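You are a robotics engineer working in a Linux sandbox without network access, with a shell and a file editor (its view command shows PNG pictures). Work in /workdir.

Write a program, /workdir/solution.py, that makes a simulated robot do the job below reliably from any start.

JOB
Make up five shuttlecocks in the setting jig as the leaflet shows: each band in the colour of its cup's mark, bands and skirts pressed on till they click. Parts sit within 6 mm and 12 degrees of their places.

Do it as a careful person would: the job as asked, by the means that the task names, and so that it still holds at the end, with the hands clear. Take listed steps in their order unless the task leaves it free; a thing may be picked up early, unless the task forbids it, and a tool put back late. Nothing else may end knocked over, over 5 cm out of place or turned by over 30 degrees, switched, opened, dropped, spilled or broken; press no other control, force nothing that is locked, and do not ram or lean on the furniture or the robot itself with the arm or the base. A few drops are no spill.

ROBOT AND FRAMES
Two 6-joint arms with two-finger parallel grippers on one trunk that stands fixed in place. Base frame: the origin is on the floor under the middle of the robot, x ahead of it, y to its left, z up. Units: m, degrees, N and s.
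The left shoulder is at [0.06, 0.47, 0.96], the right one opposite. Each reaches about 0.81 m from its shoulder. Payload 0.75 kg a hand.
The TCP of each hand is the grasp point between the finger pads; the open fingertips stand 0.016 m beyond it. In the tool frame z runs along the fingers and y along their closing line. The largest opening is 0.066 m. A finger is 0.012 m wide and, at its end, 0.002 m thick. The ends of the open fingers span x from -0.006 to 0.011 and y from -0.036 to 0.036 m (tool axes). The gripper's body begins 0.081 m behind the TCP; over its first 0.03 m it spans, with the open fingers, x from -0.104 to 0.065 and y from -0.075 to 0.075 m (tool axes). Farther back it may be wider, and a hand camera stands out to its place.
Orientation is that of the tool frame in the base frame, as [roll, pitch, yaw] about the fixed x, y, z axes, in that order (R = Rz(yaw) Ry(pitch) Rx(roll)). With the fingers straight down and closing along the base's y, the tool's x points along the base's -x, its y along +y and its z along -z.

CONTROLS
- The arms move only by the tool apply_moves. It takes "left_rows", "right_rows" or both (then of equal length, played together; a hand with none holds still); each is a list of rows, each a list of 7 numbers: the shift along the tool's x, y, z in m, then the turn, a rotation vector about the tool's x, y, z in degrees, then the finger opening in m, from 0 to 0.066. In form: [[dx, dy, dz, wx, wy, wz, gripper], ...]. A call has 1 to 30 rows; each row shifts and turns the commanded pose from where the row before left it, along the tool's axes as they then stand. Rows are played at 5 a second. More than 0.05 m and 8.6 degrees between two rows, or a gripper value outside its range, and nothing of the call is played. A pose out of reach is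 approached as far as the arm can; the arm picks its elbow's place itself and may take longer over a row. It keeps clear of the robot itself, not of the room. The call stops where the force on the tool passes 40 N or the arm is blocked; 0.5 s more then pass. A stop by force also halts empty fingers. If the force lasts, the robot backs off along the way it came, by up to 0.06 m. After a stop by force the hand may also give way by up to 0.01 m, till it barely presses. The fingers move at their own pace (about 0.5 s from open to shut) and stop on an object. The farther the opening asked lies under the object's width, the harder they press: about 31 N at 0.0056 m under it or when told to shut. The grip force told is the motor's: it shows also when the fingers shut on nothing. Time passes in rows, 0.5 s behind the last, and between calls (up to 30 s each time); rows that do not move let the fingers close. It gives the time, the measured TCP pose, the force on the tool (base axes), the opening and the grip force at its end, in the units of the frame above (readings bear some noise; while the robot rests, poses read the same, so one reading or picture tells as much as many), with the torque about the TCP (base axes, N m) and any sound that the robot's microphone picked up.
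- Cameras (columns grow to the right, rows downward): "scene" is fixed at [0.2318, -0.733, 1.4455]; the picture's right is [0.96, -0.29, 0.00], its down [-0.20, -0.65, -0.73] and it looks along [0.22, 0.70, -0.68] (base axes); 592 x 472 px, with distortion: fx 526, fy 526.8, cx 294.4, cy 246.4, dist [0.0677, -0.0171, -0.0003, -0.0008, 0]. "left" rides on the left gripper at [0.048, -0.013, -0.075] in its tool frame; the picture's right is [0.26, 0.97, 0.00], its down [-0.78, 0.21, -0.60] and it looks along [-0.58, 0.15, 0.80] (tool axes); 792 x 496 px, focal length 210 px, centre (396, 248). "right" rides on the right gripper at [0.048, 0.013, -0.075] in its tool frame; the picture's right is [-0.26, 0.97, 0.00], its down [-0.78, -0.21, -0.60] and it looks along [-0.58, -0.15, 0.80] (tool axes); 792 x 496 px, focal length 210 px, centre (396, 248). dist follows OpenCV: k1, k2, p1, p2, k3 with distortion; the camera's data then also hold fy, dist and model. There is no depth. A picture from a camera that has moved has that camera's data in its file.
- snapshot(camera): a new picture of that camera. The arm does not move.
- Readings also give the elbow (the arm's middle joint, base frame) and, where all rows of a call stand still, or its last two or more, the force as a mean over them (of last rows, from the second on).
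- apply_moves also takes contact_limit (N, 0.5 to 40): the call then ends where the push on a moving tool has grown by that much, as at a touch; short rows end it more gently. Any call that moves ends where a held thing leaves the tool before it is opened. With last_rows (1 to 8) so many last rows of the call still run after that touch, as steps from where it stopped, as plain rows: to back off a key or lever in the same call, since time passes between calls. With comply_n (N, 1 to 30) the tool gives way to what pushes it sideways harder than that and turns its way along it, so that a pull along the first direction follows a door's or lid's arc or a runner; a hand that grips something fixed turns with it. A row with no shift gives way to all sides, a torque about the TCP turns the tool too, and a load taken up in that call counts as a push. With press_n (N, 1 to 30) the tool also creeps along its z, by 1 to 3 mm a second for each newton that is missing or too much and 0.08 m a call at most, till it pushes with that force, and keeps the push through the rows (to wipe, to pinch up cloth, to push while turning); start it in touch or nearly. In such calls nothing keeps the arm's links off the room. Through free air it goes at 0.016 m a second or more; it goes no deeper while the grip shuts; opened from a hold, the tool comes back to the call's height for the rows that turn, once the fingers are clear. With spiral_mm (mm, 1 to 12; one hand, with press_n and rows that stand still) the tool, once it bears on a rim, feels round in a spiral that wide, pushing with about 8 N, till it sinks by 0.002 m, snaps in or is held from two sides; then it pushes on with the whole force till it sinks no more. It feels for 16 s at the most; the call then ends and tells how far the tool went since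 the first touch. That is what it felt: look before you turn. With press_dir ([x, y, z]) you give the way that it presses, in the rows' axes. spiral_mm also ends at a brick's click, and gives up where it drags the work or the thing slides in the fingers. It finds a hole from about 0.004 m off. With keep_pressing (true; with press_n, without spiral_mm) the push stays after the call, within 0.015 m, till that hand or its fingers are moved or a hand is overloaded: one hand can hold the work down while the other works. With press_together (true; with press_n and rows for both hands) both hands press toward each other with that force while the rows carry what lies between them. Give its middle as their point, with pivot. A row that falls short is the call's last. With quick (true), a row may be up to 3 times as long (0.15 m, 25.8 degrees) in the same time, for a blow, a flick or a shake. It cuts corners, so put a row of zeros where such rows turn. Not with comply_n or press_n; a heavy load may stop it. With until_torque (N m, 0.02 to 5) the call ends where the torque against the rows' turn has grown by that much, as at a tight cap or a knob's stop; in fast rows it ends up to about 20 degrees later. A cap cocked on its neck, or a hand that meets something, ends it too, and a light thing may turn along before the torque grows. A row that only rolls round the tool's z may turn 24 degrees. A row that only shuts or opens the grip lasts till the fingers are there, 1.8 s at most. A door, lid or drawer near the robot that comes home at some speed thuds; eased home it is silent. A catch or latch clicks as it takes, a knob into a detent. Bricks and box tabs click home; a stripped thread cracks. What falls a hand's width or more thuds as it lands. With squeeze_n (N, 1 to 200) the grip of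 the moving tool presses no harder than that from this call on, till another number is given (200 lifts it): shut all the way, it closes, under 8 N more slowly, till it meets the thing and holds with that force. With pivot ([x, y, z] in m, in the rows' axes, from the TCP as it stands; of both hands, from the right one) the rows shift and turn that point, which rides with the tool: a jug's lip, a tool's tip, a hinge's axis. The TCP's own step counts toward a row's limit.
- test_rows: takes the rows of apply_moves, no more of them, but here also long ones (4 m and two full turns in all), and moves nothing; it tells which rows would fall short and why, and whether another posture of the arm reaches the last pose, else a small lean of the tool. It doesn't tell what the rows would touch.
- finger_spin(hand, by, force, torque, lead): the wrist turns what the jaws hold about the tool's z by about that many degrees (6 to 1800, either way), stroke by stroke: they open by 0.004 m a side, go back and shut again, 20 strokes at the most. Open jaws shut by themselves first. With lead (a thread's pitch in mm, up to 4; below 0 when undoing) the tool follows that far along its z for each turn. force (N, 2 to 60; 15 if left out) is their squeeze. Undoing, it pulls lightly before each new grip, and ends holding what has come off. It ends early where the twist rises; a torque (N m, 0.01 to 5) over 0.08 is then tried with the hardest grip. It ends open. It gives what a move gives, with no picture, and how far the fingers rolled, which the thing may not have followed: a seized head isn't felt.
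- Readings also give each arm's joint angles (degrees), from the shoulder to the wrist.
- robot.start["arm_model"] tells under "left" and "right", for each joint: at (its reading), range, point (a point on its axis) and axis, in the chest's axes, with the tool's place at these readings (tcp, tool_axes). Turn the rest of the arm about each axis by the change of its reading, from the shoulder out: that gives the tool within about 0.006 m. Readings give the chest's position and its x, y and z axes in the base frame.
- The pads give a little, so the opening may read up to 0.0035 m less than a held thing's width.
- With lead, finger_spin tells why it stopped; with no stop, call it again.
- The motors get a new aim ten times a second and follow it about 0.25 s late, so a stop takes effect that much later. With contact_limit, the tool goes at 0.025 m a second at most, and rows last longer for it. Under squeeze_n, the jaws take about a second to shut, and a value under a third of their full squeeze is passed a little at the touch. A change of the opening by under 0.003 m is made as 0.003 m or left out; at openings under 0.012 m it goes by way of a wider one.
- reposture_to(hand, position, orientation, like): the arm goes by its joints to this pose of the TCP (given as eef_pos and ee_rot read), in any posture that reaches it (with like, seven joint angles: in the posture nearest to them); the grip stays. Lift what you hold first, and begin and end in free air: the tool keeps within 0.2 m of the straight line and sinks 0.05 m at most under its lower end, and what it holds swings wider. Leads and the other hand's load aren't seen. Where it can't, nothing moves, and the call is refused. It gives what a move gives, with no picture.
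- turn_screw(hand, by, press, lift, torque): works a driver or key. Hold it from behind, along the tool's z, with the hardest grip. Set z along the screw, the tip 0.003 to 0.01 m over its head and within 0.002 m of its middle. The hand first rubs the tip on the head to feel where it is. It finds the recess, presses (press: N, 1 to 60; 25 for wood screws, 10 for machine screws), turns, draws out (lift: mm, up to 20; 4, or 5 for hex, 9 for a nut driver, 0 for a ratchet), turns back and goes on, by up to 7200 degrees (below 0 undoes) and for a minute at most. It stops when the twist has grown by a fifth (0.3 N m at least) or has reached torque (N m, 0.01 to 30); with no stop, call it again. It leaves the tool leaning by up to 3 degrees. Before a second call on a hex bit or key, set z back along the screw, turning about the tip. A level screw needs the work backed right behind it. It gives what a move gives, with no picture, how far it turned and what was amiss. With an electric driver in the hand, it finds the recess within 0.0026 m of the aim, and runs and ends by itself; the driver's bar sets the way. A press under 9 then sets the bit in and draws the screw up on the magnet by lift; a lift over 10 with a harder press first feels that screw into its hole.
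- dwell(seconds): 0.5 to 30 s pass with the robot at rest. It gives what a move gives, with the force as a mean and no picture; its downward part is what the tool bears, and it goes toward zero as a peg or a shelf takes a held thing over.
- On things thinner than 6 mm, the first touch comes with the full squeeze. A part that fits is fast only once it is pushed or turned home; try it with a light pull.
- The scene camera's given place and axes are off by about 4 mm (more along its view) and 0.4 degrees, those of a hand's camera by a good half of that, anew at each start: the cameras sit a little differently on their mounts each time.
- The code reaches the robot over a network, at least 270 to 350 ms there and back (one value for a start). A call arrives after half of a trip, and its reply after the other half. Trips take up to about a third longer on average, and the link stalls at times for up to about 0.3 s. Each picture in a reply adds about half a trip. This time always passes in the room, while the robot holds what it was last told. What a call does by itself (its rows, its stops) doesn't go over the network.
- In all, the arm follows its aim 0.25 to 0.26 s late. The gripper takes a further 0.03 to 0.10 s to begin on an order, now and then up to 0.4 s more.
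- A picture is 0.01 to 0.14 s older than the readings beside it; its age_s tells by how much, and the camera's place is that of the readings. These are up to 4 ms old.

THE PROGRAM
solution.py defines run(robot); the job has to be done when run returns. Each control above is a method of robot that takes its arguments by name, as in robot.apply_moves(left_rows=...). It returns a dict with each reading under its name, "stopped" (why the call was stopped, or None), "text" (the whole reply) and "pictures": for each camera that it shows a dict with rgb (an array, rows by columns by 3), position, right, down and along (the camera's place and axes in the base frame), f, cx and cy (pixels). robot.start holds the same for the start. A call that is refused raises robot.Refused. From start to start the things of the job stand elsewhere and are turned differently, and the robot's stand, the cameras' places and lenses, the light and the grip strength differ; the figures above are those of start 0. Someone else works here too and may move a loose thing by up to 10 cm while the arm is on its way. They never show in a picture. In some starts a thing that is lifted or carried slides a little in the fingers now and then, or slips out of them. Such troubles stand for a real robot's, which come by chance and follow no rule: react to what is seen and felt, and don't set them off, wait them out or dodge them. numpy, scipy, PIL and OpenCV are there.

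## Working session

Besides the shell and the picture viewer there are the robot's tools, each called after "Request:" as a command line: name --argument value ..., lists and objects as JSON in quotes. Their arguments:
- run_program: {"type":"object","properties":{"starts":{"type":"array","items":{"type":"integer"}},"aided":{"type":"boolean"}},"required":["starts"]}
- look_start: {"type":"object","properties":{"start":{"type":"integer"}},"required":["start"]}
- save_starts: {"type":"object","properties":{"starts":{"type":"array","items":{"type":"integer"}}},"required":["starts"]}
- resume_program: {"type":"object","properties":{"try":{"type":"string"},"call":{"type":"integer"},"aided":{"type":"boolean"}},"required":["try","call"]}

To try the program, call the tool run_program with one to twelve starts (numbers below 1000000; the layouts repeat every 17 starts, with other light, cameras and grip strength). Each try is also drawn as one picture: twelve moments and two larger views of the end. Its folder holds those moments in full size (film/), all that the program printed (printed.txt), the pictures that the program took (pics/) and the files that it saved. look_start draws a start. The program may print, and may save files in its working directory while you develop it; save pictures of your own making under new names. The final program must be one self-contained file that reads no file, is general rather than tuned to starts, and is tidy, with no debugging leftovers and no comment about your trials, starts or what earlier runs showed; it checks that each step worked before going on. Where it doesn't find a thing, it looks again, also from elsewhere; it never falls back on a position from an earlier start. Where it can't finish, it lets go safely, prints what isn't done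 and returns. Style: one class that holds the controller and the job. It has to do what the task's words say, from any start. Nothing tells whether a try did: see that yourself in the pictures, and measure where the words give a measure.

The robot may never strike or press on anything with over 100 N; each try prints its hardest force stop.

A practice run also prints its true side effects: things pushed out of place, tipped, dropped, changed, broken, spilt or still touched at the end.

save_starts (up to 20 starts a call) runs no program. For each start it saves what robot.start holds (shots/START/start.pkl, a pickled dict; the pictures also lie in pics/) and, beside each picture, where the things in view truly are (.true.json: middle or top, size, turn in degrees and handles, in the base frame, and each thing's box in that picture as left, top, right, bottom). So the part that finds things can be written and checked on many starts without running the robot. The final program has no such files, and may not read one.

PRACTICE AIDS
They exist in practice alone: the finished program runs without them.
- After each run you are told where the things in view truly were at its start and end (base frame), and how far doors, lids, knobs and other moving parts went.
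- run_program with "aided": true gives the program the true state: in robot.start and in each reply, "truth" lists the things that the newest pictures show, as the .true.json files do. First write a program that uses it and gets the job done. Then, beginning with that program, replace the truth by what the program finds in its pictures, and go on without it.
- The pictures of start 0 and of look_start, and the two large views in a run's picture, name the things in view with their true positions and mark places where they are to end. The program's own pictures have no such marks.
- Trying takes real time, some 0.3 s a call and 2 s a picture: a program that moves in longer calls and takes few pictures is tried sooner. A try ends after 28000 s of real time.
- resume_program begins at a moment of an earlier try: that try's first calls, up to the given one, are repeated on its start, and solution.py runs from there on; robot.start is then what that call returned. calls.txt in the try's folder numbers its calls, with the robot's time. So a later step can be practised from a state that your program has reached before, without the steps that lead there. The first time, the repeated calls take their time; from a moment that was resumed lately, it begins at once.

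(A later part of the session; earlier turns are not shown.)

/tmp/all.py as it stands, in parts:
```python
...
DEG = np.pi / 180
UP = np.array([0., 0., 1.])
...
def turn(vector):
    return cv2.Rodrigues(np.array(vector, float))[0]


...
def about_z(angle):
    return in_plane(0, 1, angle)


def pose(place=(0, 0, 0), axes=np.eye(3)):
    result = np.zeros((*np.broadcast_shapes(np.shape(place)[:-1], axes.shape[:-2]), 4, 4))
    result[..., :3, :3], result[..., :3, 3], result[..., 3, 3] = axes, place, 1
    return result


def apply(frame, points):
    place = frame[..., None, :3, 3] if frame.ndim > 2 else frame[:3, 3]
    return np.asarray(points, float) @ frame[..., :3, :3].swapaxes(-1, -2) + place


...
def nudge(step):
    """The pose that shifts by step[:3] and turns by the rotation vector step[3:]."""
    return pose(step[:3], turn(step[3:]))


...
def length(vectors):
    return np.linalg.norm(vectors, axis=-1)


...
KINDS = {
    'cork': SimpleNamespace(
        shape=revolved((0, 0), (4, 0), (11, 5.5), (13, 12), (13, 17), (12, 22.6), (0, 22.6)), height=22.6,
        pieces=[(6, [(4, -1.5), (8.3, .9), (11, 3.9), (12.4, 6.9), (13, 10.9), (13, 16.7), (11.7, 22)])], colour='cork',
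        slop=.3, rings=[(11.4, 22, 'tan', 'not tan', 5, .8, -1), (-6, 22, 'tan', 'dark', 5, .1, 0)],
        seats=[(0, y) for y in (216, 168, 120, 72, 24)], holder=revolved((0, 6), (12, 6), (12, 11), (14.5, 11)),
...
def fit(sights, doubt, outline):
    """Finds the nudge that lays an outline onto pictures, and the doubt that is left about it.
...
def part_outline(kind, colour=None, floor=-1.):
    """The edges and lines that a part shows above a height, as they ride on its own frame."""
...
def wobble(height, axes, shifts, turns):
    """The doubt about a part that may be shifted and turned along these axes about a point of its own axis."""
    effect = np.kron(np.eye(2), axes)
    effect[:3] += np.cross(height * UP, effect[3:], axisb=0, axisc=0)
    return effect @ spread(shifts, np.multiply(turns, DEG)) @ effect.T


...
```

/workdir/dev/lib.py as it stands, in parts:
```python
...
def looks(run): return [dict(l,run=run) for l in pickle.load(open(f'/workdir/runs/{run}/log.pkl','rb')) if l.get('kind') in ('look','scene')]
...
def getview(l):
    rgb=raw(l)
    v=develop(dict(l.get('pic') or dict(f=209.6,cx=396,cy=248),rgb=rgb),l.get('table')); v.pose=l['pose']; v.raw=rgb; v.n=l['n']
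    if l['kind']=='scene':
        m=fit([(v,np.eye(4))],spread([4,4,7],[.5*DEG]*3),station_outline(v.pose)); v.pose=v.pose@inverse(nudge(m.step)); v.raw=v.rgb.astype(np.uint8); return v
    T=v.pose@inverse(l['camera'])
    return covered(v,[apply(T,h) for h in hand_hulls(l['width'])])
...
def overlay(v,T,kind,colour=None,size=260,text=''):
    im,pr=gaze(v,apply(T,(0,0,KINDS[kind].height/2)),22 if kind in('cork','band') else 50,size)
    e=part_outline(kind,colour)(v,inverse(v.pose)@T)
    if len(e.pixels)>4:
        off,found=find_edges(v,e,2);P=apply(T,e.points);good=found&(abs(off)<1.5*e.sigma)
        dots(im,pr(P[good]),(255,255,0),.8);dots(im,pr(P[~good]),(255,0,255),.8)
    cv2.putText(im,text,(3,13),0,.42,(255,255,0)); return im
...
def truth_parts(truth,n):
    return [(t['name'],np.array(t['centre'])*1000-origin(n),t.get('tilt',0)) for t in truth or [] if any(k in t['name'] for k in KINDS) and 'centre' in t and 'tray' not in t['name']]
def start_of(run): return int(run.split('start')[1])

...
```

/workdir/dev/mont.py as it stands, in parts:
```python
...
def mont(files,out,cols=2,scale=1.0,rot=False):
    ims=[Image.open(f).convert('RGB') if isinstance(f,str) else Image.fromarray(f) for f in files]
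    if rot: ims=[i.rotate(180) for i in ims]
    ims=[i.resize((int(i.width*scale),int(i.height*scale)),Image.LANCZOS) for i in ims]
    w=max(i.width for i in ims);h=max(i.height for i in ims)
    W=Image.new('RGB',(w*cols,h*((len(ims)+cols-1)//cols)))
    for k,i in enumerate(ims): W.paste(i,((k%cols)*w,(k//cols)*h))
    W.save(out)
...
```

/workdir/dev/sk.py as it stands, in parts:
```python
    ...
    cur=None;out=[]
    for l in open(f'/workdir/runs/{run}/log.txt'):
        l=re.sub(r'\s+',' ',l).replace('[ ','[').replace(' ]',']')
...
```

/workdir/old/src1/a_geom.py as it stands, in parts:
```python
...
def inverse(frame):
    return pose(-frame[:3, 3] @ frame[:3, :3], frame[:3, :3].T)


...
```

View /workdir/pics/a.png

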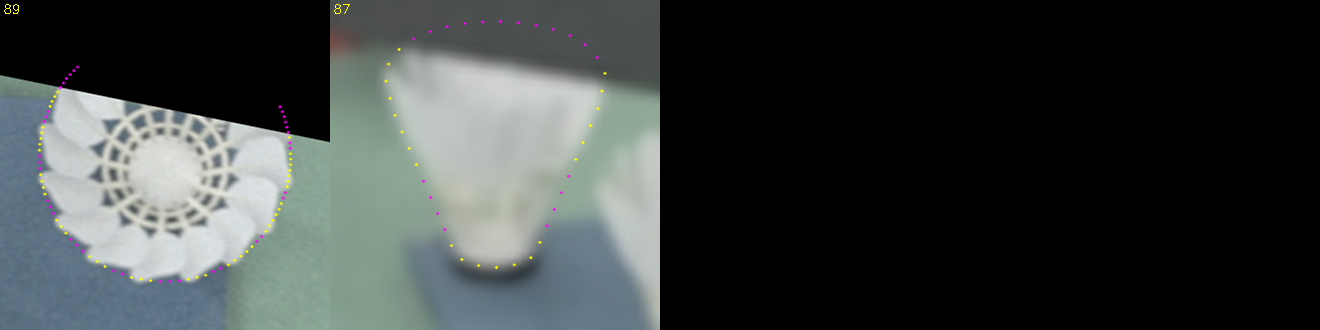

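```bash
cd /workdir && cat > dev/pp.py <<'EOF'
"pp.py RUN...: fits after putting"
import sys,re,numpy as np
np.set_printoptions(suppress=True,precision=2,linewidth=200)
D={}
for run in sys.argv[1:]:
    prev=''
    for l in open(f'/workdir/runs/{run}/log.txt'):
        if '] PUT ok' in l or '] PUT FAILED' in l:
            m=re.search(r'\[(\d+)\] refine (\w+) \[(.*?)\]/\d+ step \[(.*?)\] \[(.*?)\] q (\S+)/(\d+)( true \[(.*?)\])?',prev)
            if m:
                f=lambda s:np.array(s.split(),float)
                D.setdefault((m.group(2),f(m.group(3))[0]==130),[]).append((run[4:]+':'+m.group(1),np.r_[f(m.group(4)),f(m.group(5)),float(m.group(6)),float(m.group(7)),f(m.group(9)) if m.group(9) else [np.nan]*3]))
        prev=l
for k,v in D.items():
    A=np.array([x[1] for x in v]);print(k,len(A),'q',np.sort(A[:,5])[[0,1,len(A)//4,len(A)//2]] if len(A)>1 else A[:,5],'shown',A[:,6].min(),np.median(A[:,6]),'|step|90%',np.percentile(abs(A[:,:5]),90,axis=0),'err90',np.nanpercentile(abs(A[:,7:]),90,axis=0))
    print('    low:',[(n,a[5]) for n,a in v if a[5]<.33].__repr__().replace('np.float64',''))
EOF
python dev/pp.py 019_start0 019_start1 019_start2 019_start3 019_start6 019_start7
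```

```text
('cork', np.True_) 30 q [0.76 0.76 0.83 0.88] shown 164.0 172.5 |step|90% [2.22 0.8  1.   2.11 5.65] err90 [1.11 0.71 1.4 ]
    low: []
('band', np.True_) 30 q [0.18 0.21 0.32 0.39] shown 72.0 72.0 |step|90% [1.4  1.03 1.5  5.06 9.85] err90 [0.78 0.7  2.4 ]
    low: [('start0:319', (0.25)), ('start0:421', (0.32)), ('start1:393', (0.21)), ('start2:363', (0.21)), ('start3:358', (0.26)), ('start6:329', (0.18)), ('start7:470', (0.25)), ('start7:501', (0.25))]
('skirt', np.True_) 42 q [0.07 0.12 0.41 0.47] shown 227.0 262.5 |step|90% [2.4  2.25 0.99 2.69 3.79] err90 [ 6.   5.  15.9]
    low: [('start1:728', (0.15)), ('start1:849', (0.16)), ('start2:490', (0.12)), ('start3:736', (0.21)), ('start7:669', (0.29)), ('start7:830', (0.07)), ('start7:955', (0.13)), ('start7:1011', (0.24))]
('cone', np.True_) 21 q [0.08 0.34 0.6  0.84] shown 51.0 86.0 |step|90% [0.9 0.3 1.  1.5 2.2] err90 [2.44 1.38 1.62]
    low: [('start3:795', (0.08))]
('cone', np.False_) 33 q [0.52 0.71 0.92 0.92] shown 70.0 75.0 |step|90% [2.74 0.7  1.6  0.3  1.  ] err90 [1.1  1.68 0.2 ]
    low: []
('skirt', np.False_) 1 q [0.36] shown 264.0 264.0 |step|90% [1.7 0.8 0.1 3.6 0.7] err90 [2.  0.4 2. ]
    low: []
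('band', np.False_) 4 q [0.78 0.81 0.81 0.83] shown 72.0 72.0 |step|90% [1.   0.88 0.37 1.14 1.46] err90 [0.56 0.6  0.1 ]
    low: []
('cork', np.False_) 1 q [0.96] shown 169.0 169.0 |step|90% [0.2 0.4 0.2 0.7 0.5] err90 [1.  0.  0.7]
    low: []
```

```bash
cd /workdir/dev && export OMP_NUM_THREADS=1 && cat > d2.py <<'EOF'
from lib import *
def one(run):
  out=[]
  for l in looks(run):
    if l.get('load') is None: continue
    k=l['load']['kind'];v=getview(l);held=l['held'];T=v.pose@inverse(l['camera']);h={'skirt':65,'cone':62,'cork':20.5,'band':4}[k]
    tr=[c for n,c,t in truth_parts(l['truth'],start_of(run)) if k in n]
    err=lambda H:min((c-apply(T@H,KINDS[k].height/2*UP) for c in tr),key=length) if tr else np.full(3,99.)
    doubt=wobble(h,held[:3,:3].T,(2,.3,2),(2,4,1));ol=part_outline(k,l['load']['colour'])
    S=np.random.default_rng(0).multivariate_normal(np.zeros(6),wobble(h,held[:3,:3].T,(3,.3,4),(8,8,.1)),40);S[0]=0;t=time.time()
    H=[held@nudge(s) for s in S];M=[fit([(v,inverse(l['camera'])@x)],doubt,ol) for x in H];b=np.argmax([m.hits for m in M])
    r=M[b].hits/max(M[0].hits,1)
    if r>1.15 or 3<length(err(held))<30: out.append('%s %d %s r%.2f q %.2f>%.2f prior %s near %s best %s %.1fs'%(run[4:],l['n'],k,r,M[0].quality,M[b].quality,err(held).round(1),err(held@nudge(M[0].step)).round(1),err(H[b]@nudge(M[b].step)).round(1),time.time()-t))
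  return out
from multiprocessing import Pool
for o in Pool(2).map(one,sys.argv[1:]): print(*[re.sub(r'\s+',' ',x) for x in o],sep='\n')
EOF
python d2.py 019_start7 019_start1 019_start3 019_start6
```

```text
start7 629 skirt r1.03 q 0.44>0.45 prior [-0.8 -1.5 6.2] near [-0.2 -0.4 1.6] best [-0.3 -0.5 1.7] 4.2s
start7 800 skirt r1.20 q 0.14>0.16 prior [-7.1 -4.9 7.3] near [-9.6 -2.9 8.7] best [-0.4 -8.1 12.6] 4.4s
start7 816 skirt r1.13 q 0.18>0.21 prior [-8.8 -3.2 8.7] near [-11.9 2.4 9.1] best [-20.9 8. 13.4] 4.4s
start7 880 skirt r2.37 q 0.20>0.48 prior [-4.3 -1.7 3.6] near [-4.2 3. 3.1] best [0.3 0.8 0.8] 4.0s
start7 905 skirt r1.03 q 0.57>0.59 prior [ 0.1 -3.7 1. ] near [-0.1 -0.2 -0.1] best [-0.2 -0.1 0.2] 4.0s
start7 1000 skirt r1.10 q 0.16>0.18 prior [2.6 5.6 5.9] near [-0.6 5.6 5.4] best [-4.8 8.8 7.5] 4.2s
start1 149 skirt r1.18 q 0.43>0.51 prior [ 24.2 118.6 -36.1] near [ 23.3 119.6 -40.8] best [ 21.7 120.8 -39.3] 4.7s
start1 182 cone r1.03 q 0.91>0.94 prior [ 0.7 1.4 -3.7] near [ 0.8 1.5 -1.3] best [ 0.8 1.5 -1.3] 1.0s
start1 407 band r1.16 q 0.66>0.69 prior [ 0.4 0.5 -0.7] near [0.6 0.6 0. ] best [-0.9 -0.7 3.2] 0.8s
start1 434 band r1.19 q 0.44>0.46 prior [ 3.2 84.2 -18.2] near [ 3.6 84.3 -17.9] best [ 2.3 83.1 -13.5] 0.8s
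start1 771 skirt r1.12 q 0.42>0.48 prior [-1.1 0.4 3. ] near [ 0.1 0.1 -0.1] best [-1.5 1.5 1.2] 4.3s
start3 122 cone r1.25 q 0.38>0.45 prior [0.3 0.3 2. ] near [ 0.9 0.4 -0.1] best [0.7 0. 0.8] 1.3s
start6 203 cork r1.01 q 0.90>0.91 prior [2.5 1.7 2.7] near [ 0.3 -0.3 1.3] best [ 0.7 -0.1 0.8] 1.8s
```

```bash
cd /workdir/dev && export OMP_NUM_THREADS=1 && cat > d3.py <<'EOF'
from lib import *
run='019_start7';ims=[]
for l in looks(run):
    if l['n'] not in(800,1000,880): continue
    k='skirt';v=getview(l);held=l['held'];T=v.pose@inverse(l['camera']);ol=part_outline(k)
    c,t=min(((c,t) for n,c,t in truth_parts(l['truth'],7) if k in n),key=lambda x:length(x[0]-apply(T@held,33.5*UP)))
    H=[inverse(T)@pose(c,turn(about_z(a)@(t*DEG,0,0))@(T@held)[:3,:3])@pose(-34*UP) for a in np.arange(24)*15*DEG]
    M=[fit([(v,inverse(l['camera'])@x)],wobble(33,np.eye(3),(1,1,1),(2,2,1)),ol) for x in H];b=np.argmax([m.hits for m in M]);B=H[b]@nudge(M[b].step)
    print(l['n'],M[b].quality,M[b].hits,'rim centre in tool',apply(B,63*UP),'was',apply(held,63*UP),'turn',np.cross(held[:3,2],B[:3,2])/DEG)
    ims.append(overlay(v,T@B,k,None,400))
mont(ims,'../pics/a.png',3)
EOF
python d3.py
```

```text
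800 0.20242914979757085 50 rim centre in tool [ 1.95 -1.56  0.24] was [ 3.28 -0.    6.81] turn [ 9.4  -1.8  -7.94]
880 0.4669421487603306 113 rim centre in tool [5.71 1.11 7.99] was [2.19 0.   7.88] turn [-5.44 -2.52 -6.01]
1000 0.2 50 rim centre in tool [0.79 4.66 2.54] was [ 4.14 -0.    6.77] turn [-3.83  1.22  3.24]
```

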